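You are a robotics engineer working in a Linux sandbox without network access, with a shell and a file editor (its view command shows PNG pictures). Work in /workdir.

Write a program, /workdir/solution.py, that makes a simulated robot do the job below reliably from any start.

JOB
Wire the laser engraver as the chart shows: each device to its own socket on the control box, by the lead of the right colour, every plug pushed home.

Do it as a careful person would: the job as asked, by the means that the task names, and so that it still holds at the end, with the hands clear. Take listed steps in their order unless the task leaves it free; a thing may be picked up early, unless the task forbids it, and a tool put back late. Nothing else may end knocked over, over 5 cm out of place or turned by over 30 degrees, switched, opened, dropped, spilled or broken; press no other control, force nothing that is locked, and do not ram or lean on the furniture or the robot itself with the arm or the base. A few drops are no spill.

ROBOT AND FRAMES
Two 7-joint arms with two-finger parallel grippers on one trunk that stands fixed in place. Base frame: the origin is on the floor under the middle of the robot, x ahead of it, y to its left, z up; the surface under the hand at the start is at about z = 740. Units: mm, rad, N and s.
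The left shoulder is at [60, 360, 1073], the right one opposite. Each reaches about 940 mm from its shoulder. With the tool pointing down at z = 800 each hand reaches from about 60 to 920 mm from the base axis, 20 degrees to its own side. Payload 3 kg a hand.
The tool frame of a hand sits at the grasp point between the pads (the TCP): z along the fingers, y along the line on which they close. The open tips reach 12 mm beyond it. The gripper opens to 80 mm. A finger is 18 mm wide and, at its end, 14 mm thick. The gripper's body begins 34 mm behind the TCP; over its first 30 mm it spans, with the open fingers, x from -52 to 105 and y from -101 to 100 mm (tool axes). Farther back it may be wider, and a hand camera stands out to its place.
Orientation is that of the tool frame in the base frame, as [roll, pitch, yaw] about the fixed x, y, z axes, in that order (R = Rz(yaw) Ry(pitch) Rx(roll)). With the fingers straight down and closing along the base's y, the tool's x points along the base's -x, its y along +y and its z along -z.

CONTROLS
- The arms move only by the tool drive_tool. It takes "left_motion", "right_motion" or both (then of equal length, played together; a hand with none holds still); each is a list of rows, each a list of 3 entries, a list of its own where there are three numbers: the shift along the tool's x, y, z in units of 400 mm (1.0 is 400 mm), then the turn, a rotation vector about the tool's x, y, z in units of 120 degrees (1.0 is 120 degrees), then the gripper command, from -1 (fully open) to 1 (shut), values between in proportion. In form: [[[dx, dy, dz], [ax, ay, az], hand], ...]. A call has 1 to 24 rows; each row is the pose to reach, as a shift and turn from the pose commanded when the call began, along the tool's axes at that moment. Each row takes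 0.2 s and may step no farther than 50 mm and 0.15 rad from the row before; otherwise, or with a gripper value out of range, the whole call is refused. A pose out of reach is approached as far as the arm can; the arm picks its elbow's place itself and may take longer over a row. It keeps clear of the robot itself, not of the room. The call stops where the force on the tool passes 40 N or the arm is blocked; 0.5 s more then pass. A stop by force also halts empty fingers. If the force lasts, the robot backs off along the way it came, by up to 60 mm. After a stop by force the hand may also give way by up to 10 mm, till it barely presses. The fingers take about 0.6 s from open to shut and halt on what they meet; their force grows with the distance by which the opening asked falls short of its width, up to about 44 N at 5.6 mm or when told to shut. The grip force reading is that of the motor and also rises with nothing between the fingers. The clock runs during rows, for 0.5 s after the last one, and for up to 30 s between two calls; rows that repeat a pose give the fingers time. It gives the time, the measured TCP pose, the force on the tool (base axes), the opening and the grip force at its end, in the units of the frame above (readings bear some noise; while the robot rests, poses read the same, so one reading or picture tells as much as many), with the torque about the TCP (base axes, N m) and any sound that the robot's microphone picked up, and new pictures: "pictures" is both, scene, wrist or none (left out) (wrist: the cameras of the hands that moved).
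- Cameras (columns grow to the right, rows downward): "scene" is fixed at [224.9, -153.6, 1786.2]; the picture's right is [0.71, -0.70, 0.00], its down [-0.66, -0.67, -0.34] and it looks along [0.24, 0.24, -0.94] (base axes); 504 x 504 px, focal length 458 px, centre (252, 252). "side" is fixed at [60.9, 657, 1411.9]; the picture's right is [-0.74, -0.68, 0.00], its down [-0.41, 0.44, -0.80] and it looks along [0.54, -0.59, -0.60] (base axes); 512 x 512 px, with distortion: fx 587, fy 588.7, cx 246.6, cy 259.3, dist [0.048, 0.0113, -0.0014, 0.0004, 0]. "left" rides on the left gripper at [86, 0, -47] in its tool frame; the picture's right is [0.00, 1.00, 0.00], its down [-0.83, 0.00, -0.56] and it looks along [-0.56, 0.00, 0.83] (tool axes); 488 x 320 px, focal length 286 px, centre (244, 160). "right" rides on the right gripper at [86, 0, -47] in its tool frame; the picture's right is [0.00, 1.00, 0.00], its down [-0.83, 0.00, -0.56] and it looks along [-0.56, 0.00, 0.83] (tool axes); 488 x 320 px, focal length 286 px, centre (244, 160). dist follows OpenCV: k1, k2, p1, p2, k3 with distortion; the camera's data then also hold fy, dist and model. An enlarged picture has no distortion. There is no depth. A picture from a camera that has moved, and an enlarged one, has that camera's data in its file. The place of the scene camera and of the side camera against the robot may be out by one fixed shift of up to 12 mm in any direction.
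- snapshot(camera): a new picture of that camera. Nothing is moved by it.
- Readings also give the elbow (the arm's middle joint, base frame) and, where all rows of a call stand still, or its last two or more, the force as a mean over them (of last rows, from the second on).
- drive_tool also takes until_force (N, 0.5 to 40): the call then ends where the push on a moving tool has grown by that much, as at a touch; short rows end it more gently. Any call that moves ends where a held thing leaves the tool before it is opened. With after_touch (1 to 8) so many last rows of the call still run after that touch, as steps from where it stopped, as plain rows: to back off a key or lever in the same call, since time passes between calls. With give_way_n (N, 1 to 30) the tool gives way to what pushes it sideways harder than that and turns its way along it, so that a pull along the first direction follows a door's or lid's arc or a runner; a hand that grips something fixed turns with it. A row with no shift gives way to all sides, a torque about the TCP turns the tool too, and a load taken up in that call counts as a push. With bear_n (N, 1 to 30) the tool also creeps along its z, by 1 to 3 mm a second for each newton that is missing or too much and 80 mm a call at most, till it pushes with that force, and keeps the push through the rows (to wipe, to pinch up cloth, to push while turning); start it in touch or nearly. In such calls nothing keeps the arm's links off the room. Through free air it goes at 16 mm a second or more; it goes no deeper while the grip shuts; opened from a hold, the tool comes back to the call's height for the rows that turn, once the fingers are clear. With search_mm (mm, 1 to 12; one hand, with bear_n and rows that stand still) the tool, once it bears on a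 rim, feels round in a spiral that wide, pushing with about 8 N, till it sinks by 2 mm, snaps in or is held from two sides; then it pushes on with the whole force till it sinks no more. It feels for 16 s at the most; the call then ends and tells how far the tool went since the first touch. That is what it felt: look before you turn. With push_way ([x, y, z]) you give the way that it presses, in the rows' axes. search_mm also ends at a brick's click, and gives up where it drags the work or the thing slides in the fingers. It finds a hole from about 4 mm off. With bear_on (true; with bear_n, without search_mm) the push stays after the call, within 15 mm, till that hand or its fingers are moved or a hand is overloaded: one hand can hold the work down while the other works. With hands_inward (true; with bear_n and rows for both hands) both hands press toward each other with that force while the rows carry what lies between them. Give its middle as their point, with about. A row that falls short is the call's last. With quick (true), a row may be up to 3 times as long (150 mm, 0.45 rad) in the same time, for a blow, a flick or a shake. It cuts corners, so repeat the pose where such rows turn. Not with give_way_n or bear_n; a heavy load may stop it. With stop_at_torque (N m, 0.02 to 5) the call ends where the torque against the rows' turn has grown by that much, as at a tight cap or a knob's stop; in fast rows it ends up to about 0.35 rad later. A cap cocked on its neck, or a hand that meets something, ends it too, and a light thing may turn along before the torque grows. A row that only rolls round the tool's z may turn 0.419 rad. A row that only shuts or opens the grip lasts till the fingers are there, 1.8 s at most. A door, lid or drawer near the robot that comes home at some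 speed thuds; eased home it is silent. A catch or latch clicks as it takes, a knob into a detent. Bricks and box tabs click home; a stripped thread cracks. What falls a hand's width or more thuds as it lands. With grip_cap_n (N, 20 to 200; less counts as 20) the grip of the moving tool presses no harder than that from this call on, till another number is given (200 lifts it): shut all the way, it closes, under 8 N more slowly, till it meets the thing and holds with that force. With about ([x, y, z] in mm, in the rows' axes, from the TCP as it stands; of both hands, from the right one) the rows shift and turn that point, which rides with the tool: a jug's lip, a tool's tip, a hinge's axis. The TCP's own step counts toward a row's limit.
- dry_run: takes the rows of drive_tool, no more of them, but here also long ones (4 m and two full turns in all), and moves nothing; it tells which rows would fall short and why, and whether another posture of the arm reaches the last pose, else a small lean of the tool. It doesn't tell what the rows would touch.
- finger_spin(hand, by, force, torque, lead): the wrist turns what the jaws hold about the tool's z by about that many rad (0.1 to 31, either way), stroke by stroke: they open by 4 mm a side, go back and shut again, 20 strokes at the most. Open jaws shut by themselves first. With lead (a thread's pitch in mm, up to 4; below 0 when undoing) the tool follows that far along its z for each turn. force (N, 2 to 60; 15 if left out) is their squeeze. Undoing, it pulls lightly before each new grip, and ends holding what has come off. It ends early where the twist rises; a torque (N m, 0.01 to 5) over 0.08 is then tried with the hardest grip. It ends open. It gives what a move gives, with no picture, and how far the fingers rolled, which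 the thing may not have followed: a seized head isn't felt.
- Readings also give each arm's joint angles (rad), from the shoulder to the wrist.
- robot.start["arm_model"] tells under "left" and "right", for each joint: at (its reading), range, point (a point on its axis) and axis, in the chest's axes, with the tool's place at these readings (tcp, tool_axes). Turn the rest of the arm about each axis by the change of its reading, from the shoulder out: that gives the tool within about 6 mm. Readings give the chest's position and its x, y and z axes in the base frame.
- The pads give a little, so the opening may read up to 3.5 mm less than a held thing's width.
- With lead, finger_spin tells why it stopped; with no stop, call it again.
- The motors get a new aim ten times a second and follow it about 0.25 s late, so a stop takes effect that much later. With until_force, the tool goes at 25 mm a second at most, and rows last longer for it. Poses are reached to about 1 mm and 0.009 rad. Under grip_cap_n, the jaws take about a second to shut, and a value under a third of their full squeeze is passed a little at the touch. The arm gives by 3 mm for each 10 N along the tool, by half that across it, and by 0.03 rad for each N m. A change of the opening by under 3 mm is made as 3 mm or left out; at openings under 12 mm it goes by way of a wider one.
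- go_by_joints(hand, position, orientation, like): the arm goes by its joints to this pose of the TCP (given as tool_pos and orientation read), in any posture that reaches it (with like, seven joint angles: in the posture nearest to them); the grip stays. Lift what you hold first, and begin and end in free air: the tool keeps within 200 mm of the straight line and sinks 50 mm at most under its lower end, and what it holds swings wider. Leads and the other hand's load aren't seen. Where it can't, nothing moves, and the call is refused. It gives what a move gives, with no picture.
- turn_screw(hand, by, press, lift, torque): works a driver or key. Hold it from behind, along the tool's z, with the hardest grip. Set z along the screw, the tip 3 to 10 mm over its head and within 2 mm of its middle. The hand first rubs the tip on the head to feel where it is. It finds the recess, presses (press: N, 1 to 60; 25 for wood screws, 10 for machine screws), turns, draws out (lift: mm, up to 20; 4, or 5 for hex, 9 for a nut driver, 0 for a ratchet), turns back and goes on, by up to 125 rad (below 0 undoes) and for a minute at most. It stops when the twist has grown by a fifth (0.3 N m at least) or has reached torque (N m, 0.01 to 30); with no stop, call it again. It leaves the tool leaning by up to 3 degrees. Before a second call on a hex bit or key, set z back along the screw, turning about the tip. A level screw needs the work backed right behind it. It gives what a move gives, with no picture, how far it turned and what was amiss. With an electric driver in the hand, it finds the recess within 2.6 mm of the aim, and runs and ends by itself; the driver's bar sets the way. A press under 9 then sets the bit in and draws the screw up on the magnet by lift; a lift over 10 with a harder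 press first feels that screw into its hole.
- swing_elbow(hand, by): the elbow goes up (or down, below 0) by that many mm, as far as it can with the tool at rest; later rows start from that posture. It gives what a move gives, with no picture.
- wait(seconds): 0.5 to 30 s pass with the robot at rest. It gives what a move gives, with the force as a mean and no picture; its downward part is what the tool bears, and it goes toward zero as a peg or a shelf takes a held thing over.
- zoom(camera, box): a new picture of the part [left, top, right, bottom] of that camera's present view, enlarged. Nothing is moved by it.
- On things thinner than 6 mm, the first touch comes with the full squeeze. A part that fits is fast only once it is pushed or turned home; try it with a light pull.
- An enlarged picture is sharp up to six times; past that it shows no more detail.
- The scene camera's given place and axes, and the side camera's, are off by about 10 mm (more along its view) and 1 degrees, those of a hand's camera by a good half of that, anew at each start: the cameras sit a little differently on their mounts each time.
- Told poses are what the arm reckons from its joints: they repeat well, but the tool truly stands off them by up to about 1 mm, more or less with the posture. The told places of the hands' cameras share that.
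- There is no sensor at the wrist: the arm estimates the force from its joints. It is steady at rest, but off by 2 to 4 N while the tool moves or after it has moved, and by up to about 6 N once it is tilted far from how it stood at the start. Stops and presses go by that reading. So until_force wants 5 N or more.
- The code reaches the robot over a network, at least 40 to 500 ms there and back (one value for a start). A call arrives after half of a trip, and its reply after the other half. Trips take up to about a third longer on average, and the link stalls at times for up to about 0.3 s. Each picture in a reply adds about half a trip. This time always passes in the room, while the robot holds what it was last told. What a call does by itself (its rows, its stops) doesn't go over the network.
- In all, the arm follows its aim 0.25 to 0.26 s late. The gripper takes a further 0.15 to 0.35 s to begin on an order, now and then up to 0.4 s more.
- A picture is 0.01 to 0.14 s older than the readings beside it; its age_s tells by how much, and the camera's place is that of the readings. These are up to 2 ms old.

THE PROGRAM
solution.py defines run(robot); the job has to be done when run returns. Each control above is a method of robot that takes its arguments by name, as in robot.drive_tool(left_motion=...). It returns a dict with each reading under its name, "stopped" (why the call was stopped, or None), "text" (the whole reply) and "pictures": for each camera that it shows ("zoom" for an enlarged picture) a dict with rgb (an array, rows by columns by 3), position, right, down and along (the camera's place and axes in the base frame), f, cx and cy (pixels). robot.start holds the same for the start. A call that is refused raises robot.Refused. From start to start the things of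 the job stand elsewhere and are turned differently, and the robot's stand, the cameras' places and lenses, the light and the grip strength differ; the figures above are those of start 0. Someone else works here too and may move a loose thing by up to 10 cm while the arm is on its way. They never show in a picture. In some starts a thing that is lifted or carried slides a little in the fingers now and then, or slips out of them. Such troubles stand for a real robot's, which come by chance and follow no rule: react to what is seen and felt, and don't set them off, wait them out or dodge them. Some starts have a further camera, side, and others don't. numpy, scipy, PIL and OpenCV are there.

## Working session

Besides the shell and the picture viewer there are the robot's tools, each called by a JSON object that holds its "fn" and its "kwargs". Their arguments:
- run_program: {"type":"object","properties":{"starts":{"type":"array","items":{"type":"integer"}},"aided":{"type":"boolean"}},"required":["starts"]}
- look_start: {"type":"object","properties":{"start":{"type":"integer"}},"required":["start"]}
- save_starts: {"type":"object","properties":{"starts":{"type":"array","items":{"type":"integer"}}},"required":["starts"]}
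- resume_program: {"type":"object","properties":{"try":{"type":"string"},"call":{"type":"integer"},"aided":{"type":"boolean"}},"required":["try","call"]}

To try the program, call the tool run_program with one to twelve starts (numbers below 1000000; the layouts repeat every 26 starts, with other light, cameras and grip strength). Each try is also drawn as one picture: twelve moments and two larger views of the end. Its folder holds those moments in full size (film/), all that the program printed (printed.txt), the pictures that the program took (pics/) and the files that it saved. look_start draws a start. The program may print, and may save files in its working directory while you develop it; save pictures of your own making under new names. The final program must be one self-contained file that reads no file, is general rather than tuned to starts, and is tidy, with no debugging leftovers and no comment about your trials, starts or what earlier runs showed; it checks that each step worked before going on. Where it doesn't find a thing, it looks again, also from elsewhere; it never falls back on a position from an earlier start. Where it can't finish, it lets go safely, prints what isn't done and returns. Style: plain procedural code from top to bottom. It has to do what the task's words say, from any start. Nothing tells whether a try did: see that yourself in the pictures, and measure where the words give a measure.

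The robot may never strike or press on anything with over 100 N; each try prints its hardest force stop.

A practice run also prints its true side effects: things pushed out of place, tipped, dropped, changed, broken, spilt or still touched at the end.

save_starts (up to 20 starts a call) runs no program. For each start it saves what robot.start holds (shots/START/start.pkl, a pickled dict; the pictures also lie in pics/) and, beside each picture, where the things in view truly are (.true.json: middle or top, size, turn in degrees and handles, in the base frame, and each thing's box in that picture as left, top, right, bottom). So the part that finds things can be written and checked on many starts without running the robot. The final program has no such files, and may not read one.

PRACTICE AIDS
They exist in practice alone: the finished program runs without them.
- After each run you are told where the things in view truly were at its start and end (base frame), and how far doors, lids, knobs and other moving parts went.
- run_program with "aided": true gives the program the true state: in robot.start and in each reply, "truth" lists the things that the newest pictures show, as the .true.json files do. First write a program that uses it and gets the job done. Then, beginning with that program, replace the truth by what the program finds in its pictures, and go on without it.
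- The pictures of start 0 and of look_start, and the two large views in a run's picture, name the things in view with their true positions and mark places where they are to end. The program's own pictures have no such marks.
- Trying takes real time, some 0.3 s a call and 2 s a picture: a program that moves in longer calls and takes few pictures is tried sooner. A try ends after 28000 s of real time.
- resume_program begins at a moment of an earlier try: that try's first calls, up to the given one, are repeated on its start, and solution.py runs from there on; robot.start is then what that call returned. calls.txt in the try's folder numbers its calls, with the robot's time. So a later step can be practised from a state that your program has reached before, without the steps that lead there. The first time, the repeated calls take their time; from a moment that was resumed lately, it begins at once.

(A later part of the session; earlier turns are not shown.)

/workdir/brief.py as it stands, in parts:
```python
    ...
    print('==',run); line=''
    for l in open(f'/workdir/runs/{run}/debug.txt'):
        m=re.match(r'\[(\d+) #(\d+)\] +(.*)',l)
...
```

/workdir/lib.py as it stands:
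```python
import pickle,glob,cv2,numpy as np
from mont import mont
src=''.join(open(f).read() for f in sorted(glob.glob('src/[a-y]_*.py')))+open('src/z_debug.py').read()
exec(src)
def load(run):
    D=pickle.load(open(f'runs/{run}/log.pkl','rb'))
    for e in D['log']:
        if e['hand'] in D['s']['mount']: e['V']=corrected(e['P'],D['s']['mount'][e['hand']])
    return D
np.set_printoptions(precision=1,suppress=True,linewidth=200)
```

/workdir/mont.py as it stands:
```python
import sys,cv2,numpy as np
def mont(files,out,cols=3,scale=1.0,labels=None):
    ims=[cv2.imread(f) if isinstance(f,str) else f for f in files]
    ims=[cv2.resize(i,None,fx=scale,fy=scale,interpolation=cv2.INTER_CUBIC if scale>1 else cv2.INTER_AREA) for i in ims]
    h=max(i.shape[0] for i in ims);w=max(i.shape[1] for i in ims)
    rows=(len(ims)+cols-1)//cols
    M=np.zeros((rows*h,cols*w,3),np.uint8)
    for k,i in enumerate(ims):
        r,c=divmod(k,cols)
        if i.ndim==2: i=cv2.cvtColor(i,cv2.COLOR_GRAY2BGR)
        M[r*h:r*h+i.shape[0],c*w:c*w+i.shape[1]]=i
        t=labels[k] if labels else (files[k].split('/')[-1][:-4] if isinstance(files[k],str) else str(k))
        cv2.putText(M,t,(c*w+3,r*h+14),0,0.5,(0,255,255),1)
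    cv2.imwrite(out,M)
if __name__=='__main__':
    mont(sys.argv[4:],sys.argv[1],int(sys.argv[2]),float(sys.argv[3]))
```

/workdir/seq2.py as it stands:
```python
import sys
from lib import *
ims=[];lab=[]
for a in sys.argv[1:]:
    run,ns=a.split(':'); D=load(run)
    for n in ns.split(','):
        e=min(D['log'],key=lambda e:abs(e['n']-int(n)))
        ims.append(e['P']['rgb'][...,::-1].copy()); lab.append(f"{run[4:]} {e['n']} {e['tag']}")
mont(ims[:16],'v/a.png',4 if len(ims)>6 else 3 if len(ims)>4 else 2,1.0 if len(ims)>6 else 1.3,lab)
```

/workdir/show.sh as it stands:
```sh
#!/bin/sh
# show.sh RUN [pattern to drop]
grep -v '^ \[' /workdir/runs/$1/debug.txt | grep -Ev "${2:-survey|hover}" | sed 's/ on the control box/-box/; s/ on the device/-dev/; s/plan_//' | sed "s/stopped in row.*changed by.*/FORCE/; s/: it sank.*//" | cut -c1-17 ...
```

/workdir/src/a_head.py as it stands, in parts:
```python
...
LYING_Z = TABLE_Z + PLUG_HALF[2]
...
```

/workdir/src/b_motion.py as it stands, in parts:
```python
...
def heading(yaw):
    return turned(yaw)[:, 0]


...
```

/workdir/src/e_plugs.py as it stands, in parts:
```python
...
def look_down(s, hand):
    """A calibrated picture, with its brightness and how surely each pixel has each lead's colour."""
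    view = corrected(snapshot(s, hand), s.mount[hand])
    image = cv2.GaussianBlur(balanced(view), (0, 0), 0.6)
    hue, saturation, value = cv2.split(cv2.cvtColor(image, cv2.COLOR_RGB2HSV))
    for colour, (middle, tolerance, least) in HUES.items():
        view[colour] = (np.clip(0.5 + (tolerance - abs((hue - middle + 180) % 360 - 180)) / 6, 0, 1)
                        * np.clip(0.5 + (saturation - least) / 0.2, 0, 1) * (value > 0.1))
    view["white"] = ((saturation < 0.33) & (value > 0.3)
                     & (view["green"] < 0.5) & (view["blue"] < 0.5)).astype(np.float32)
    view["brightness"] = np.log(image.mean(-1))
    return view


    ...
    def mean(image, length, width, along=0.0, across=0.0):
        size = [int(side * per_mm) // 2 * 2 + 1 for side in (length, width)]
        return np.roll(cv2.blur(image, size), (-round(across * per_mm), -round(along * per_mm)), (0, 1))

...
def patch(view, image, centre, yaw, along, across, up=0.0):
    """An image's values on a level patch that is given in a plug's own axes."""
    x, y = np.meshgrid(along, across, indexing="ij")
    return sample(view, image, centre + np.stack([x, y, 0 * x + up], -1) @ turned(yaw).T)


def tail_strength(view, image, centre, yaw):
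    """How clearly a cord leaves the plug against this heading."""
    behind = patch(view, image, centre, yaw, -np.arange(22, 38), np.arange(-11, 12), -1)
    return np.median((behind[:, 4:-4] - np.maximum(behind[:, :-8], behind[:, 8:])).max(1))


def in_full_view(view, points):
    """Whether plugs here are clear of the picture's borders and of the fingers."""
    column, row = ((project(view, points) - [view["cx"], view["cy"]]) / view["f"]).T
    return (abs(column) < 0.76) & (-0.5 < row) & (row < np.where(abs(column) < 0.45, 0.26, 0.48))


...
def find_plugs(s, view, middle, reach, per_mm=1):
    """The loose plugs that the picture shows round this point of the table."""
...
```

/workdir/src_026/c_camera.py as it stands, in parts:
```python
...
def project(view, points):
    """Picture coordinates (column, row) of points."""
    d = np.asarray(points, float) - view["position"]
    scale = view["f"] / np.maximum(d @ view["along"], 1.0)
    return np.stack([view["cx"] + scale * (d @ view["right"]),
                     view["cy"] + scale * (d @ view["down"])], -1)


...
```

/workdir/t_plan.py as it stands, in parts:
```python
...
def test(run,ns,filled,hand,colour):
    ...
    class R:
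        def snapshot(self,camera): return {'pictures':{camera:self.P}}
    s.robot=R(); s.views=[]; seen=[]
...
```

{"fn": "run_program", "kwargs": {"starts": [44,48,49,32,37,36,43,29,38,51], "aided": true}}

```text
start 44: the program ran to its end; ended at 1295 s after 593 calls; force stops 2, the hardest at 40 N; side effects: none; picture: runs/032_start44/film.png
truly, at the start (base frame, mm): blue lead middle [639.0, 267.0, 745.0]; blue plug middle [702.0, 192.0, 747.0], turned -62.0 degrees; blue plug middle [665.0, 171.0, 747.0], turned -62.0 degrees; green lead middle [523.0, 331.0, 743.0]; green plug middle [523.0, 203.0, 747.0], turned -136.0 degrees; green plug middle [482.0, 210.0, 747.0], turned -136.0 degrees; red lead middle [640.0, 258.0, 743.0]; red plug middle [598.0, 103.0, 747.0], turned 67.0 degrees; red plug middle [559.0, 120.0, 747.0], turned -98.0 degrees; yellow lead middle [524.0, -115.0, 742.0]; yellow plug middle [503.0, 57.0, 747.0], turned 155.0 degrees; yellow plug middle [462.0, 46.0, 747.0], turned -95.0 degrees; white lead middle [599.0, -159.0, 742.0]; white plug middle [599.0, -26.0, 747.0], turned -94.0 degrees; white plug middle [558.0, -33.0, 747.0], turned 45.0 degrees; orange lead middle [695.0, -65.0, 743.0]
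truly, at the end (base frame, mm): blue lead middle [661.0, 256.0, 762.0]; blue plug middle [751.0, 295.0, 780.0], turned -164.0 degrees; blue plug middle [751.0, 210.0, 780.0], turned -109.0 degrees; green lead middle [640.0, 286.0, 760.0]; green plug middle [751.0, 400.0, 780.0], turned -60.0 degrees; green plug middle [751.0, 170.0, 780.0], turned -145.0 degrees; red lead middle [680.0, 299.0, 764.0]; red plug middle [751.0, 505.0, 780.0], turned 111.0 degrees; red plug middle [751.0, 130.0, 780.0], turned 32.0 degrees; yellow lead middle [626.0, -126.0, 783.0]; yellow plug middle [751.0, -335.0, 830.0], turned -11.0 degrees; yellow plug middle [751.0, 90.0, 780.0], turned 92.0 degrees; white lead middle [642.0, -86.0, 780.0]; white plug middle [751.0, -205.0, 830.0], turned -33.0 degrees; white plug middle [750.0, 50.0, 781.0], turned -91.0 degrees; orange lead middle [667.0, -37.0, 762.0]
All twelve plugs are home.

start 48: the program ran to its end; ended at 1273 s after 563 calls; force stops 0; side effects: none; picture: runs/032_start48/film.png
truly, at the start (base frame, mm): blue lead middle [725.0, 219.0, 743.0]; blue plug middle [699.0, 123.0, 747.0], turned 68.0 degrees; blue plug middle [663.0, 144.0, 747.0], turned -172.0 degrees; green lead middle [522.0, 129.0, 743.0]; green plug middle [524.0, 1.0, 747.0], turned -115.0 degrees; green plug middle [482.0, 7.0, 747.0], turned -130.0 degrees; red lead middle [546.0, 301.0, 742.0]; red plug middle [610.0, 154.0, 747.0], turned -83.0 degrees; red plug middle [570.0, 142.0, 747.0], turned -50.0 degrees; yellow lead middle [532.0, -124.0, 745.0]; yellow plug middle [626.0, 16.0, 747.0], turned -120.0 degrees; yellow plug middle [591.0, 39.0, 747.0], turned 68.0 degrees; white lead middle [610.0, -182.0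, 742.0]; white plug middle [586.0, -49.0, 747.0], turned -167.0 degrees; white plug middle [548.0, -67.0, 747.0], turned 164.0 degrees; orange lead middle [728.0, -241.0, 743.0]
truly, at the end (base frame, mm): blue lead middle [669.0, 163.0, 759.0]; blue plug middle [751.0, 110.0, 780.0], turned -115.0 degrees; blue plug middle [751.0, 195.0, 780.0], turned 177.0 degrees; green lead middle [640.0, 186.0, 759.0]; green plug middle [751.0, 300.0, 780.0], turned 172.0 degrees; green plug middle [751.0, 70.0, 780.0], turned -47.0 degrees; red lead middle [629.0, 217.0, 754.0]; red plug middle [751.0, 405.0, 780.0], turned 162.0 degrees; red plug middle [751.0, 30.0, 780.0], turned -144.0 degrees; yellow lead middle [633.0, -236.0, 770.0]; yellow plug middle [751.0, -435.0, 830.0], turned 62.0 degrees; yellow plug middle [751.0, -10.0, 780.0], turned -91.0 degrees; white lead middle [652.0, -181.0, 772.0]; white plug middle [751.0, -305.0, 830.0], turned 26.0 degrees; white plug middle [751.0, -50.0, 780.0], turned -11.0 degrees; orange lead middle [659.0, -141.0, 760.0]
All twelve plugs are home.

start 49: the program ran to its end; ended at 2054 s after 969 calls; force stops 0; side effects: none; picture: runs/032_start49/film.png
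truly, at the start (base frame, mm): blue lead middle [581.0, 123.0, 743.0]; blue plug middle [567.0, 24.0, 747.0], turned 78.0 degrees; blue plug middle [529.0, 42.0, 747.0], turned -148.0 degrees; green lead middle [378.0, 232.0, 743.0]; green plug middle [374.0, 113.0, 747.0], turned -85.0 degrees; green plug middle [325.0, 108.0, 747.0], turned 106.0 degrees; red lead middle [450.0, 188.0, 742.0]; red plug middle [463.0, 29.0, 747.0], turned 93.0 degrees; red plug middle [420.0, 31.0, 747.0], turned -88.0 degrees; yellow lead middle [348.0, -258.0, 742.0]; yellow plug middle [372.0, -87.0, 747.0], turned -129.0 degrees; yellow plug middle [330.0, -86.0, 747.0], turned -122.0 degrees; white lead middle [437.0, -223.0, 742.0]; white plug middle [454.0, -91.0, 747.0], turned -121.0 degrees; white plug middle [412.0, -92.0, 747.0], turned -96.0 degrees; orange lead middle [611.0, -292.0, 743.0]
truly, at the end (base frame, mm): blue lead middle [508.0, 149.0, 762.0]; blue plug middle [600.0, 195.0, 780.0], turned -32.0 degrees; blue plug middle [600.0, 110.0, 781.0], turned -31.0 degrees; green lead middle [489.0, 186.0, 764.0]; green plug middle [600.0, 300.0, 780.0], turned -13.0 degrees; green plug middle [600.0, 70.0, 781.0], turned -23.0 degrees; red lead middle [482.0, 222.0, 770.0]; red plug middle [600.0, 405.0, 780.0], turned -21.0 degrees; red plug middle [601.0, 30.0, 780.0], turned 139.0 degrees; yellow lead middle [502.0, -210.0, 789.0]; yellow plug middle [600.0, -434.0, 830.0], turned -78.0 degrees; yellow plug middle [600.0, -10.0, 781.0], turned 17.0 degrees; white lead middle [493.0, -183.0, 770.0]; white plug middle [601.0, -305.0, 830.0], turned -79.0 degrees; white plug middle [601.0, -50.0, 780.0], turned -50.0 degrees; orange lead middle [516.0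, -145.0, 760.0]
Not done: no plug in Y on the control box

start 32: the program ran to its end; ended at 1250 s after 554 calls; force stops 0; side effects: none; picture: runs/032_start32/film.png
truly, at the start (base frame, mm): blue lead middle [632.0, 199.0, 743.0]; blue plug middle [622.0, 100.0, 747.0], turned 80.0 degrees; blue plug middle [584.0, 116.0, 747.0], turned -152.0 degrees; green lead middle [369.0, 253.0, 745.0]; green plug middle [407.0, 133.0, 747.0], turned -79.0 degrees; green plug middle [365.0, 124.0, 747.0], turned -81.0 degrees; red lead middle [376.0, 224.0, 742.0]; red plug middle [493.0, 115.0, 747.0], turned -145.0 degrees; red plug middle [460.0, 89.0, 747.0], turned 158.0 degrees; yellow lead middle [483.0, -284.0, 742.0]; yellow plug middle [420.0, -123.0, 747.0], turned -128.0 degrees; yellow plug middle [383.0, -143.0, 747.0], turned 56.0 degrees; white lead middle [429.0, -142.0, 747.0]; white plug middle [489.0, -26.0, 747.0], turned -109.0 degrees; white plug middle [450.0, -12.0, 747.0], turned 36.0 degrees; orange lead middle [549.0, -205.0, 743.0]
truly, at the end (base frame, mm): blue lead middle [558.0, 199.0, 761.0]; blue plug middle [651.0, 245.0, 780.0], turned -147.0 degrees; blue plug middle [651.0, 160.0, 780.0], turned -123.0 degrees; green lead middle [540.0, 236.0, 760.0]; green plug middle [651.0, 350.0, 780.0], turned 166.0 degrees; green plug middle [651.0, 120.0, 780.0], turned -151.0 degrees; red lead middle [529.0, 267.0, 755.0]; red plug middle [651.0, 455.0, 780.0], turned 126.0 degrees; red plug middle [651.0, 80.0, 780.0], turned -144.0 degrees; yellow lead middle [527.0, -176.0, 783.0]; yellow plug middle [651.0, -385.0, 830.0], turned 4.0 degrees; yellow plug middle [651.0, 40.0, 780.0], turned 121.0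 degrees; white lead middle [541.0, -133.0, 774.0]; white plug middle [651.0, -255.0, 830.0], turned 13.0 degrees; white plug middle [651.0, 0.0, 780.0], turned -43.0 degrees; orange lead middle [558.0, -87.0, 760.0]
All twelve plugs are home.

start 37: the program ran to its end; ended at 2244 s after 1012 calls; force stops 2, the hardest at 41 N; side effects: none; picture: runs/032_start37/film.png
truly, at the start (base frame, mm): blue lead middle [608.0, 405.0, 744.0]; blue plug middle [671.0, 327.0, 747.0], turned 59.0 degrees; blue plug middle [634.0, 314.0, 748.0], turned -61.0 degrees; green lead middle [442.0, 374.0, 743.0]; green plug middle [453.0, 246.0, 747.0], turned -131.0 degrees; green plug middle [411.0, 250.0, 747.0], turned -131.0 degrees; red lead middle [575.0, 307.0, 743.0]; red plug middle [626.0, 158.0, 747.0], turned -12.0 degrees; red plug middle [587.0, 145.0, 747.0], turned -55.0 degrees; yellow lead middle [459.0, -177.0, 743.0]; yellow plug middle [474.0, -10.0, 747.0], turned 102.0 degrees; yellow plug middle [395.0, -6.0, 748.0], turned -73.0 degrees; white lead middle [454.0, -42.0, 744.0]; white plug middle [529.0, 58.0, 747.0], turned -73.0 degrees; white plug middle [480.0, 98.0, 747.0], turned -39.0 degrees; orange lead middle [576.0, -99.0, 743.0]
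truly, at the end (base frame, mm): blue lead middle [616.0, 327.0, 761.0]; blue plug middle [701.0, 345.0, 779.0], turned 174.0 degrees; blue plug middle [701.0, 260.0, 780.0], turned -121.0 degrees; green lead middle [590.0, 336.0, 758.0]; green plug middle [701.0, 450.0, 780.0], turned -154.0 degrees; green plug middle [701.0, 220.0, 780.0], turned -142.0 degrees; red lead middle [615.0, 359.0, 753.0]; red plug middle [701.0, 555.0, 780.0], turned 132.0 degrees; red plug middle [701.0, 180.0, 779.0], turned 30.0 degrees; yellow lead middle [609.0, -81.0, 775.0]; yellow plug middle [700.0, -285.0, 829.0], turned 168.0 degrees; yellow plug middle [701.0, 140.0, 780.0], turned 90.0 degrees; white lead middle [624.0, -67.0, 791.0]; white plug middle [701.0, -155.0, 830.0], turned -1.0 degrees; white plug middle [701.0, 100.0, 780.0], turned -52.0 degrees; orange lead middle [608.0, 13.0, 761.0]
All twelve plugs are home.

start 36: the program ran to its end; ended at 1572 s after 697 calls; force stops 0; side effects: none; picture: runs/032_start36/film.png
truly, at the start (base frame, mm): blue lead middle [731.0, 199.0, 743.0]; blue plug middle [726.0, 100.0, 747.0], turned 96.0 degrees; blue plug middle [686.0, 113.0, 747.0], turned -171.0 degrees; green lead middle [467.0, 314.0, 743.0]; green plug middle [504.0, 191.0, 747.0], turned -119.0 degrees; green plug middle [462.0, 186.0, 747.0], turned -119.0 degrees; red lead middle [651.0, 199.0, 742.0]; red plug middle [609.0, 44.0, 747.0], turned -126.0 degrees; red plug middle [570.0, 61.0, 747.0], turned -164.0 degrees; yellow lead middle [527.0, -160.0, 742.0]; yellow plug middle [515.0, 12.0, 747.0], turned -133.0 degrees; yellow plug middle [474.0, 4.0, 747.0], turned -131.0 degrees; white lead middle [597.0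, -196.0, 743.0]; white plug middle [590.0, -63.0, 747.0], turned 3.0 degrees; white plug middle [549.0, -72.0, 747.0], turned 11.0 degrees; orange lead middle [648.0, -203.0, 744.0]
truly, at the end (base frame, mm): blue lead middle [659.0, 209.0, 760.0]; blue plug middle [751.0, 245.0, 780.0], turned 147.0 degrees; blue plug middle [751.0, 160.0, 780.0], turned 122.0 degrees; green lead middle [639.0, 235.0, 763.0]; green plug middle [751.0, 350.0, 780.0], turned 130.0 degrees; green plug middle [751.0, 120.0, 780.0], turned 67.0 degrees; red lead middle [633.0, 273.0, 767.0]; red plug middle [751.0, 455.0, 780.0], turned 110.0 degrees; red plug middle [751.0, 80.0, 780.0], turned -55.0 degrees; yellow lead middle [627.0, -177.0, 783.0]; yellow plug middle [751.0, -385.0, 830.0], turned -7.0 degrees; yellow plug middle [751.0, 40.0, 780.0], turned 102.0 degrees; white lead middle [698.0, -126.0, 773.0]; white plug middle [751.0, -255.0, 830.0], turned -31.0 degrees; white plug middle [751.0, 0.0, 780.0], turned -90.0 degrees; orange lead middle [692.0, -121.0, 777.0]
All twelve plugs are home.

start 43: the program ran to its end; ended at 1276 s after 564 calls; force stops 2, the hardest at 40 N; side effects: none; picture: runs/032_start43/film.png
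truly, at the start (base frame, mm): blue lead middle [729.0, 286.0, 744.0]; blue plug middle [710.0, 189.0, 747.0], turned 29.0 degrees; blue plug middle [695.0, 199.0, 747.0], turned 173.0 degrees; green lead middle [495.0, 374.0, 743.0]; green plug middle [531.0, 251.0, 747.0], turned -119.0 degrees; green plug middle [489.0, 246.0, 747.0], turned -119.0 degrees; red lead middle [658.0, 266.0, 743.0]; red plug middle [591.0, 125.0, 747.0], turned 153.0 degrees; red plug middle [554.0, 141.0, 747.0], turned 70.0 degrees; yellow lead middle [515.0, -88.0, 742.0]; yellow plug middle [507.0, 85.0, 747.0], turned -139.0 degrees; yellow plug middle [466.0, 78.0, 747.0], turned -130.0 degrees; white lead middle [623.0, -139.0, 743.0]; white plug middle [591.0, -10.0, 748.0], turned -64.0 degrees; white plug middle [551.0, -27.0, 747.0], turned -30.0 degrees; orange lead middle [640.0, -18.0, 743.0]
truly, at the end (base frame, mm): blue lead middle [658.0, 254.0, 760.0]; blue plug middle [751.0, 295.0, 780.0], turned 159.0 degrees; blue plug middle [751.0, 210.0, 780.0], turned -165.0 degrees; green lead middle [640.0, 286.0, 759.0]; green plug middle [751.0, 400.0, 780.0], turned 134.0 degrees; green plug middle [751.0, 170.0, 780.0], turned -149.0 degrees; red lead middle [670.0, 317.0, 757.0]; red plug middle [751.0, 505.0, 780.0], turned 125.0 degrees; red plug middle [751.0, 130.0, 780.0], turned 7.0 degrees; yellow lead middle [627.0, -127.0, 782.0]; yellow plug middle [751.0, -335.0, 830.0], turned -2.0 degrees; yellow plug middle [751.0, 90.0, 780.0], turned 115.0 degrees; white lead middle [643.0, -83.0, 773.0]; white plug middle [751.0, -205.0, 830.0], turned -21.0 degrees; white plug middle [751.0, 50.0, 780.0], turned -33.0 degrees; orange lead middle [659.0,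 -39.0, 762.0]
All twelve plugs are home.

start 29: the program ran to its end; ended at 1711 s after 753 calls; force stops 0; side effects: none; picture: runs/032_start29/film.png
truly, at the start (base frame, mm): blue lead middle [722.0, 185.0, 743.0]; blue plug middle [697.0, 90.0, 747.0], turned -129.0 degrees; blue plug middle [659.0, 110.0, 747.0], turned -122.0 degrees; green lead middle [538.0, 289.0, 743.0]; green plug middle [509.0, 164.0, 747.0], turned -2.0 degrees; green plug middle [470.0, 180.0, 747.0], turned 78.0 degrees; red lead middle [530.0, 207.0, 745.0]; red plug middle [587.0, 61.0, 747.0], turned -103.0 degrees; red plug middle [546.0, 51.0, 747.0], turned -115.0 degrees; yellow lead middle [477.0, -104.0, 742.0]; yellow plug middle [499.0, 68.0, 747.0], turned -128.0 degrees; yellow plug middle [457.0, 68.0, 747.0], turned -121.0 degrees; white lead middle [640.0, -214.0, 742.0]; white plug middle [658.0, -82.0, 747.0], turned -122.0 degrees; white plug middle [616.0, -83.0, 747.0], turned -96.0 degrees; orange lead middle [748.0, -166.0, 743.0]
truly, at the end (base frame, mm): blue lead middle [658.0, 205.0, 760.0]; blue plug middle [751.0, 245.0, 780.0], turned 177.0 degrees; blue plug middle [751.0, 160.0, 780.0], turned -171.0 degrees; green lead middle [646.0, 244.0, 773.0]; green plug middle [751.0, 350.0, 780.0], turned 169.0 degrees; green plug middle [751.0, 120.0, 780.0], turned -17.0 degrees; red lead middle [627.0, 264.0, 754.0]; red plug middle [751.0, 455.0, 779.0], turned 140.0 degrees; red plug middle [751.0, 80.0, 780.0], turned -3.0 degrees; yellow lead middle [626.0, -177.0, 774.0]; yellow plug middle [751.0, -385.0, 830.0], turned 9.0 degrees; yellow plug middle [751.0, 40.0, 780.0], turned -91.0 degrees; white lead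 middle [642.0, -132.0, 774.0]; white plug middle [751.0, -255.0, 830.0], turned -18.0 degrees; white plug middle [751.0, 0.0, 780.0], turned -46.0 degrees; orange lead middle [663.0, -89.0, 764.0]
All twelve plugs are home.

start 38: the program ran to its end; ended at 1274 s after 543 calls; force stops 0; side effects: none; picture: runs/032_start38/film.png
truly, at the start (base frame, mm): blue lead middle [601.0, 265.0, 743.0]; blue plug middle [639.0, 174.0, 747.0], turned -79.0 degrees; blue plug middle [597.0, 167.0, 747.0], turned -100.0 degrees; green lead middle [463.0, 323.0, 743.0]; green plug middle [465.0, 196.0, 747.0], turned -164.0 degrees; green plug middle [424.0, 200.0, 747.0], turned 158.0 degrees; red lead middle [521.0, 340.0, 743.0]; red plug middle [554.0, 182.0, 747.0], turned 5.0 degrees; red plug middle [512.0, 182.0, 747.0], turned -18.0 degrees; yellow lead middle [344.0, -9.0, 666.0]; yellow plug middle [441.0, 76.0, 748.0], turned -137.0 degrees; yellow plug middle [416.0, 104.0, 748.0], turned -126.0 degrees; white lead middle [493.0, -99.0, 742.0]; white plug middle [541.0, 25.0, 747.0], turned -135.0 degrees; white plug middle [500.0, 34.0, 747.0], turned -110.0 degrees; orange lead middle [682.0, -45.0, 743.0]
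truly, at the end (base frame, mm): blue lead middle [607.0, 304.0, 765.0]; blue plug middle [701.0, 345.0, 780.0], turned -175.0 degrees; blue plug middle [701.0, 260.0, 780.0], turned 180.0 degrees; green lead middle [589.0, 338.0, 763.0]; green plug middle [701.0, 450.0, 780.0], turned 168.0 degrees; green plug middle [701.0, 220.0, 780.0], turned -90.0 degrees; red lead middle [579.0, 368.0, 754.0]; red plug middle [701.0, 555.0, 780.0], turned 165.0 degrees; red plug middle [701.0, 180.0, 780.0], turned -145.0 degrees; yellow lead middle [578.0, -75.0, 769.0]; yellow plug middle [701.0, -285.0, 830.0], turned 16.0 degrees; yellow plug middle [701.0, 140.0, 780.0], turned -57.0 degrees; white lead middle [593.0, -33.0, 773.0]; white plug middle [701.0, -155.0, 830.0], turned -78.0 degrees; white plug middle [701.0, 100.0, 780.0], turned -49.0 degrees; orange lead middle [608.0, 13.0, 760.0]
All twelve plugs are home.

start 51: the program ran to its end; ended at 1519 s after 609 calls; force stops 0; side effects: none; picture: runs/032_start51/film.png
truly, at the start (base frame, mm): blue lead middle [716.0, 324.0, 743.0]; blue plug middle [676.0, 234.0, 747.0], turned -132.0 degrees; blue plug middle [642.0, 259.0, 747.0], turned 0.0 degrees; green lead middle [536.0, 360.0, 743.0]; green plug middle [522.0, 233.0, 747.0], turned -147.0 degrees; green plug middle [482.0, 244.0, 747.0], turned -155.0 degrees; red lead middle [607.0, 252.0, 745.0]; red plug middle [635.0, 96.0, 747.0], turned 80.0 degrees; red plug middle [593.0, 94.0, 747.0], turned -76.0 degrees; yellow lead middle [533.0, -79.0, 742.0]; yellow plug middle [555.0, 95.0, 747.0], turned 117.0 degrees; yellow plug middle [516.0, 81.0, 747.0], turned -107.0 degrees; white lead middle [586.0, -193.0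, 742.0]; white plug middle [620.0, -65.0, 747.0], turned -129.0 degrees; white plug middle [578.0, -61.0, 747.0], turned -104.0 degrees; orange lead middle [679.0, -134.0, 743.0]
truly, at the end (base frame, mm): blue lead middle [666.0, 279.0, 765.0]; blue plug middle [751.0, 295.0, 780.0], turned -152.0 degrees; blue plug middle [751.0, 210.0, 780.0], turned 159.0 degrees; green lead middle [640.0, 286.0, 759.0]; green plug middle [751.0, 400.0, 780.0], turned 147.0 degrees; green plug middle [751.0, 170.0, 780.0], turned -92.0 degrees; red lead middle [672.0, 308.0, 757.0]; red plug middle [751.0, 505.0, 780.0], turned -161.0 degrees; red plug middle [751.0, 130.0, 780.0], turned 26.0 degrees; yellow lead middle [631.0, -125.0, 782.0]; yellow plug middle [751.0, -335.0, 830.0], turned -3.0 degrees; yellow plug middle [751.0, 90.0, 780.0], turned 129.0 degrees; white lead middle [663.0, -83.0, 776.0]; white plug middle [751.0, 50.0, 780.0], turned -73.0 degrees; white plug middle [751.0, -205.0, 830.0], turned 5.0 degrees; orange lead middle [659.0, -39.0, 760.0]
All twelve plugs are home.
```

```bash
cd /workdir; cp -r src src_032; python3 brief.py 032_start49 032_start37 | cut -c1-230
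```

```text
== 032_start49
#60 blue(45,13,-110d,0.73) pinch put[-75,56]g28.6
#77 blue(118,68,-110d,0.64) pinch put[-79,7]g27.0
#94 blue(194,75,-130d,0.70) pinch put[-44,-28]g27.1
#111 blue(234,49,-140d,0.69) grip g13.1/10.4 | AIR-dev snap d6.5
#134 blue(122,81,-70d,0.66) grip g13.1/10.8 | AIR-box snap d7.0
  survey#172 9 white(203,-102,90d,0.85) white(161,-100,90d,0.85) yellow(242,-98,90d,0.73) yellow(284,-96,90d,0.69) orange(49,-216,110d,0.62) orange(8,-205,110d,0.54)
#172 orange(8,-205,110d,0.54) pinch back10 put[-111,-21]g27.1
#189 orange(118,-225,90d,0.63) grip g13.1/9.5 | Y-dev snap d7.1
#212 orange(23,-163,0d,0.66) pinch back10
#222 orange(23,-163,0d,0.61) pinch back10
#232 orange(22,-163,0d,0.55) pinch back10
#242 orange(23,-162,0d,0.51) pinch back10
  survey#266 9 orange(22,-162,0d,0.50)
#266 orange(22,-162,0d,0.50) pinch back10
#277 red(151,15,-70d,0.67) grip g13.1/11.0 | POWER-dev snap d6.0
#300 red(218,25,-100d,0.73) grip g13.1/11.1 | POWER-box snap d6.5
  survey#338 9 white(162,-100,90d,0.86) white(213,-107,80d,0.82) yellow(241,-97,90d,0.71) yellow(283,-96,90d,0.70) orange(22,-162,0d,0.45)
#338 white(162,-100,90d,0.86) grip g13.1/11.4 | LASER-dev snap d9.6
#361 white(212,-101,90d,0.84) pinch put[35,0]g27.0
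#378 white(175,-99,90d,0.74) grip g13.1/10.8 | LASER-box snap d5.8
#402 green(242,100,-90d,0.72) grip g13.1/10.1 | FAN-dev snap d6.8
#425 green(285,94,-110d,0.70) grip g13.1/10.3 | FAN-box snap d6.1
  survey#463 9 yellow(242,-98,90d,0.72) yellow(284,-96,90d,0.69) orange(23,-161,0d,0.46)
#463 yellow(242,-98,90d,0.72) grip entry45 g13.1/11.4 | X-dev snap d7.6
#488 yellow(305,-105,110d,0.68) grip g13.1/10.9 | X-box snap d7.2 UNTWIST True [1.702, 0.677, -1.171, 2.00
  survey#528 9 orange(24,-162,0d,0.45)
#528 orange(24,-162,0d,0.45) pinch back10
  survey#552 9 orange(24,-162,0d,0.39)
#552 orange(24,-162,0d,0.39) pinch back10
  survey#576 9 orange(24,-161,0d,0.35)
#576 orange(24,-161,0d,0.35) pinch back10
  survey#600 9 orange(24,-161,0d,0.29)
#600 orange(24,-161,0d,0.29) pinch back10
  survey#624 9 orange(23,-162,0d,0.25)
#624 orange(23,-162,0d,0.25) pinch back10
  survey#648 9 orange(23,-161,0d,0.22)
#648 orange(23,-161,0d,0.22) pinch back10
  survey#672 9 orange(24,-161,0d,0.15)
#672 orange(24,-161,0d,0.15) pinch back10
  survey#698 9 orange(24,-161,0d,0.10)
#698 orange(24,-161,0d,0.10) pinch back10
  survey#722 9 orange(23,-162,0d,0.06)
#722 orange(23,-162,0d,0.06) pinch back10
  survey#746 9 orange(24,-162,0d,-0.00)
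#746 orange(24,-162,0d,-0.00) pinch back10
  survey#770 9 orange(24,-161,0d,-0.04)
#770 orange(24,-161,0d,-0.04) pinch back10
  survey#794 9 orange(23,-161,0d,-0.09) cord hover 172.13 -192.99 -81.68 713 cord descend 170.57 -189.38 -78.43 300 cord held 3.50 STOP#802[0,-11,7]
  survey#825 9 orange(20,-195,90d,0.28) cord hover 141.57 -112.81 39.02 278 cord descend 128.77 -120.04 -48.04 238 STOP#829[1,0,6] cord held 0.00
#841 orange(22,-212,-40d,0.62) pinch back15
#853 orange(21,-212,-40d,0.59) pinch back15
#865 orange(22,-212,-40d,0.54) pinch back15
  survey#889 9 orange(21,-211,-40d,0.46)
#889 orange(21,-211,-40d,0.46) pinch back15 UNTWIST True [1.543, 0.201, -1.206, 2.38
  survey#914 9 orange(22,-212,-40d,0.42)
#914 orange(22,-212,-40d,0.42) pinch back15
  survey#938 9 orange(22,-211,-30d,0.39)
#938 orange(22,-211,-30d,0.39) pinch back15
  survey#962 9 orange(22,-211,-40d,0.36)
#962 orange(22,-211,-40d,0.36) pinch back15
== 032_start37
 MISS#41[-28,-36,1]
#60 blue(43,166,-60d,0.64) pinch put[-92,-42]g27.1
#77 blue(124,127,-90d,0.69) grip g13.4/9.2 | AIR-dev snap d7.8
#100 blue(113,112,-60d,0.63) grip g13.1/11.0 | AIR-box snap d6.4
#124 orange(64,-196,50d,0.72) pinch put[-69,63]g27.1
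#141 orange(130,-135,60d,0.69) grip g13.4/9.8 | Y-dev snap d9.5
#164 orange(43,-124,20d,0.70) grip g13.3/11.0 | Y-box snap d9.4
#188 red(84,-10,-70d,0.67) pinch put[-78,-42]g27.1
#205 red(153,-51,-80d,0.71) pinch put[-29,0]g27.1
#222 red(176,-51,-90d,0.72) grip g13.1/11.1 | POWER-dev snap d6.9
#245 red(166,-62,-80d,0.59) grip g13.4/11.3 | POWER-box None d3.2 [17.3 2.3 3.2] STOP#262[-10,0,1] push:None | POWER-box None d5.2 [18.2 2.7 3.4] push:None put[38,7]g13.1
#280 red(125,-55,-40d,0.64) grip g13.3/10.3F | POWER-box snap d8.7
#304 white(183,-100,70d,0.77) grip g13.1/10.5 | LASER-dev snap d5.9
#329 white(238,-54,90d,0.77) grip g13.1/10.2 | LASER-box snap d7.5
#353 green(261,85,-90d,0.71) grip g13.1/11.6 | FAN-dev snap d7.6
#376 green(299,86,-120d,0.69) grip g13.1/10.6 | FAN-box snap d6.0
#400 yellow(207,-128,120d,0.68) pinch put[-25,-35]g27.1
#421 yellow(223,-158,-50d,0.53) grip g13.4/9.6 | X-dev None d7.6 [13.7 -1.4 -2.] push:None | X-dev None d2.7 [24.3 2.3 0.9] STOP#445[-11,0,0] push:None put[-26,-14]g13.2
#458 yellow(256,-163,110d,0.68) grip g14.0/6.4F g14.0/6.5F g18.7/15.6F g18.5/16.2F no grip 28.60 MISS#495[-9,-57,-2]
  survey#504 9 yellow(178,-3,-10d,0.65)
#504 yellow(178,-3,-10d,0.65) grip entry40 no grip 0.00 MISS#522[-10,-57,-2]
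  survey#531 9 yellow(146,-14,-20d,0.69)
#531 yellow(146,-14,-20d,0.69) grip entry65 no grip 0.00 MISS#549[-11,-55,-1]
  survey#558 9 yellow(117,-35,-40d,0.67)
#558 yellow(117,-35,-40d,0.67) grip entry40 no grip 0.00 MISS#576[-10,-57,0]
  survey#585 9 yellow(96,-61,-50d,0.68)
#585 yellow(96,-61,-50d,0.68) grip entry40 no grip 0.00 MISS#605[-9,-56,1]
  survey#614 9 yellow(90,-79,120d,0.43) yellow(83,-89,-60d,0.29,cov)
#614 yellow(90,-79,120d,0.43) pinch put[-30,49]g13.2 MISS#636[-10,-56,-1]
  survey#645 9 yellow(104,-31,-20d,0.66)
#645 yellow(104,-31,-20d,0.66) grip entry65 no grip 0.00 MISS#663[-12,-54,-1]
  survey#672 9 yellow(45,-1,20d,0.61)
#672 yellow(45,-1,20d,0.61) grip STOP#676[2,1,22] MISS#687[-10,-55,0]
  survey#696 9 yellow(45,-2,20d,0.56)
#696 yellow(45,-2,20d,0.56) grip g13.4/9.4F carry failed 13.30 [0.1, -1.4, 0.7] put[-77,7]g13.3 MISS#722[-11,-55,0]
  survey#731 9 yellow(122,10,30d,0.66)
#731 yellow(122,10,30d,0.66) grip entry90 no grip 2.80 MISS#749[-10,-57,-2]
  survey#758 9 yellow(97,38,60d,0.64)
#758 yellow(97,38,60d,0.64) grip entry65 g13.4/6.5 g13.4/10.0 OFF[-47.8, -0.2, 2.0]t98 | X-dev None d8.3 [33.3 1.2 -4.6] push:None | X-dev None d5.6 [31. 0.8 -5.3] STOP#787[-10,0,0] push:None put[-52,7]g13.4 MISS#805[-11,-54,0]
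  survey#814 9 yellow(150,38,60d,0.66)
#814 yellow(150,38,60d,0.66) grip entry90 g13.6/6.5F g13.4/6.6F g13.2/11.9F OFF[-26.8, -0.2, 0.0]t87 | X-dev snap d8.0 MISS#856[-11,-56,-2]
  survey#865 9  cord hover 303.01 -245.19 -12.96 326 cord descend 296.82 -244.17 -15.54 239 cord held 3.00 STOP#871[-1,18,-21] STOP#872[-43,7,-55]
#881 yellow(289,-169,-180d,0.62) grip g13.1/11.1 | X-box snap d7.3
again POWER-box:13.4 FAN-box:13.4 AIR-box:13.4 AIR-dev:13.4 FAN-dev:13.4 POWER-dev:13.4 X-box:13.4 LASER-box:13.3 Y-box:13.4 Y-dev:13.4 LASER-dev:13.4 X-dev:13.1
```

```bash
cd /workdir; ./show.sh 032_start49 'peek' | sed -n '/#212/,/#222/p' | cut -c1-220;  ./show.sh 032_start49 'peek' | sed -n '/#841/,/#853/p' | cut -c1-220; python3 seq2.py 032_start49:214 032_start37:398,402,419,423,456,460,488,506,517,533,560
```

```text
[448 #212] survey right 2 orange(23,-163,0d,0.66)
[448 #212] choice orange(23,-163,0d,0.66) pinch 26
[451 #214] hover orange(23,-162,-5d,0.72)
[451 #214] entry 0.00 10.00
[456 #216] MISS right [ 580.8 -150.1  762.5] [-10.   16.   -0.3] [-0.6  0.3 31.7] [ 0.  -0.  -0.2] FORCE
[468 #222] survey right 2 orange(23,-163,0d,0.61)
[1826 #841] survey right 3 orange(22,-212,-40d,0.62)
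[1826 #841] choice orange(22,-212,-40d,0.62) pinch 26
[1829 #843] hover orange(21,-212,-40d,0.67)
[1829 #843] entry 0.00 15.00
[1833 #845] MISS right [ 577.9 -201.4  762.5] [ 0.1 15.9  0.1] [-0.7  0.9 31.6] [ 0.  -0.   0.1] FORCE
[1848 #853] survey right 3 orange(21,-212,-40d,0.59)
```

View /workdir/v/a.png

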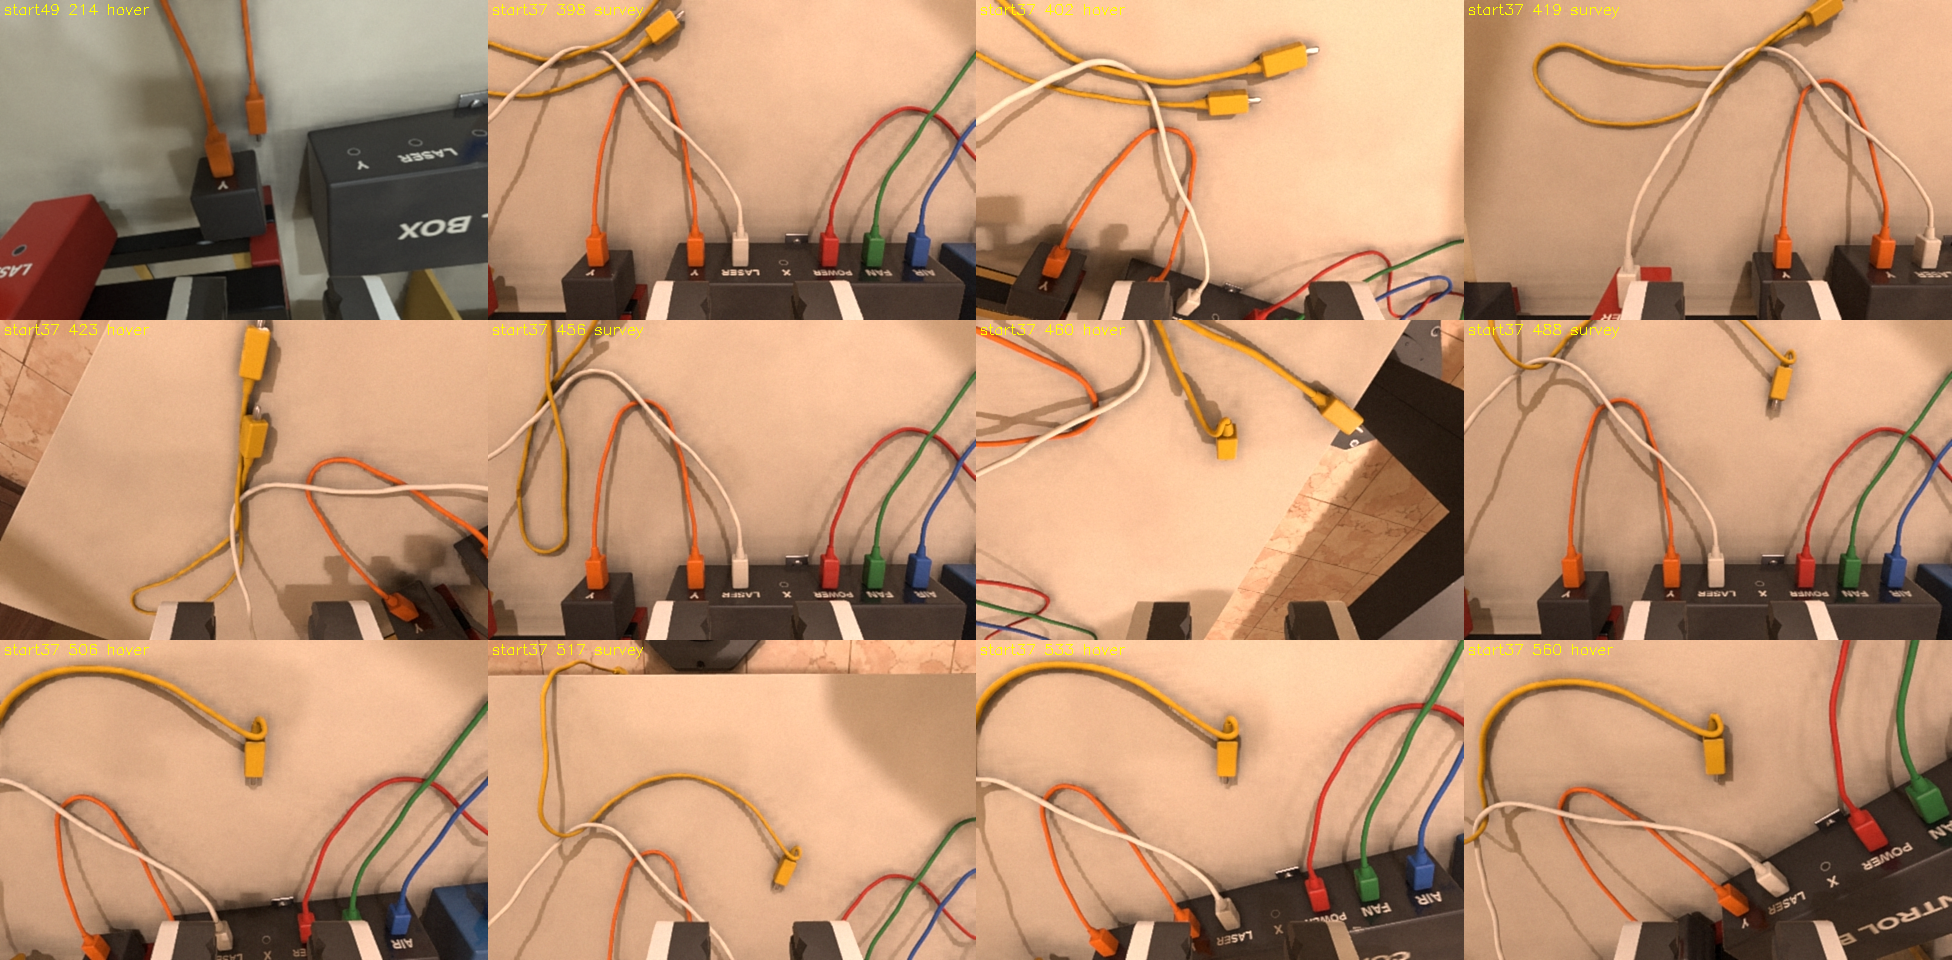

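```bash
cd /workdir; cat > t_dir.py <<'E'
import sys,os
from lib import *
rows=[];ims=[];lab=[]
class R:
    def snapshot(self,camera): return {'pictures':{camera:self.P}}
for run in sys.argv[1:]:
    D=load(run); s=SimpleNamespace(**D['s']); s.robot=R()
    for k in s.sockets: k.filled=False
    txt=open(f'runs/{run}/debug.txt').read()
    import re
    for m in re.finditer(r'#(\d+)\] choice (\w+)\((-?\d+),(-?\d+),(-?\d+)d',txt):
        n=int(m[1]); c=np.array([s.front-int(m[3]),s.box[1]+int(m[4]),LYING_Z])
        es=[e for e in D['log'] if (e['tag']=='survey' and n-3<=e['n']<=n) or (e['tag']=='hover' and e['n']==n+2)]
        for e in es:
            if not in_full_view(e['V'],c): continue
            s.robot.P=e['P']; v=look_down(s,e['hand'])
            so=s.sockets; s.sockets=[k for k in so if k.colour==m[2]]
            ps=[p for p in find_plugs(s,v,c,40,per_mm=2 if e['tag']=='hover' else 1) if np.linalg.norm(p.centre-c)<12]; s.sockets=so
            if not ps: continue
            p=ps[0]; y0=int(m[5]); yaw=y0+(p.yaw-y0+90)%180-90
            im=v['brightness' if p.colour=='white' else p.colour]
            t=[tail_strength(v,im,p.centre,w) for w in (yaw,yaw+180)]
            b=[patch(v,im,p.centre,w,-np.arange(18,24),np.arange(-1,2)) for w in (yaw,yaw+180)]
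            b=[x.min(1).mean() if p.colour=='white' else x.mean() for x in b]
            u=project(v,p.centre).astype(int); crop=cv2.copyMakeBorder(e['P']['rgb'][...,::-1],60,60,60,60,0)[u[1]:u[1]+120,u[0]:u[0]+120]
            crop=cv2.resize(crop,(240,240),interpolation=cv2.INTER_CUBIC); q=(project(v,p.centre+40*heading(yaw))-u)*2+120; cv2.circle(crop,tuple(q.astype(int)),4,(255,0,255),-1)
            rows.append((run,n,e['tag'],p.colour,t,b,crop))
pickle.dump(rows,open('dir.pkl','wb')); print(len(rows))
E
time python3 t_dir.py $(ls runs | grep -E '^(026|032)')
cat > t_dir2.py <<'E'
from lib import *
rows=pickle.load(open('dir.pkl','rb')); ims=[];lab=[]
for tag in('survey','hover'):
  for white in (False,True):
    R=[r for r in rows if r[2]==tag and (r[3]=='white')==white]
    dt=np.array([r[4][0]-r[4][1] for r in R]); db=np.array([r[5][0]-r[5][1] for r in R])
    print(tag,white,len(R),'tail',np.percentile(dt,[0,1,5,50]).round(2).tolist(),'boot',np.percentile(db,[0,1,5,50]).round(2).tolist(),'neg',(dt<0).sum(),(db<0).sum(),(dt+db<0).sum())
    for r,a,b in zip(R,dt,db):
        if a<0 or b<-0.02 or a+b<0.15: ims.append(r[6]); lab.append(f'{r[0][9:]}#{r[1]}{tag[0]} {a:.2f} {b:.2f}')
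print(len(ims)); mont(ims[:32],'v/a.png',8,1.0,lab)
E
python3 t_dir2.py
```

```text
961
survey False 452 tail [-0.05, 0.0, 0.54, 1.0] boot [-0.95, 0.0, 0.69, 1.0] neg 1 4 3
survey True 95 tail [0.07, 0.07, 0.12, 0.28] boot [-0.65, -0.45, -0.26, 0.2] neg 0 27 9
hover False 352 tail [-0.0, 0.0, 0.74, 1.0] boot [-1.0, -0.02, 0.87, 0.99] neg 1 5 3
hover True 62 tail [0.09, 0.15, 0.22, 0.29] boot [-0.87, -0.62, -0.24, 0.37] neg 0 14 3
55
real	0m48.170s
user	0m46.764s
sys	0m1.731s
```

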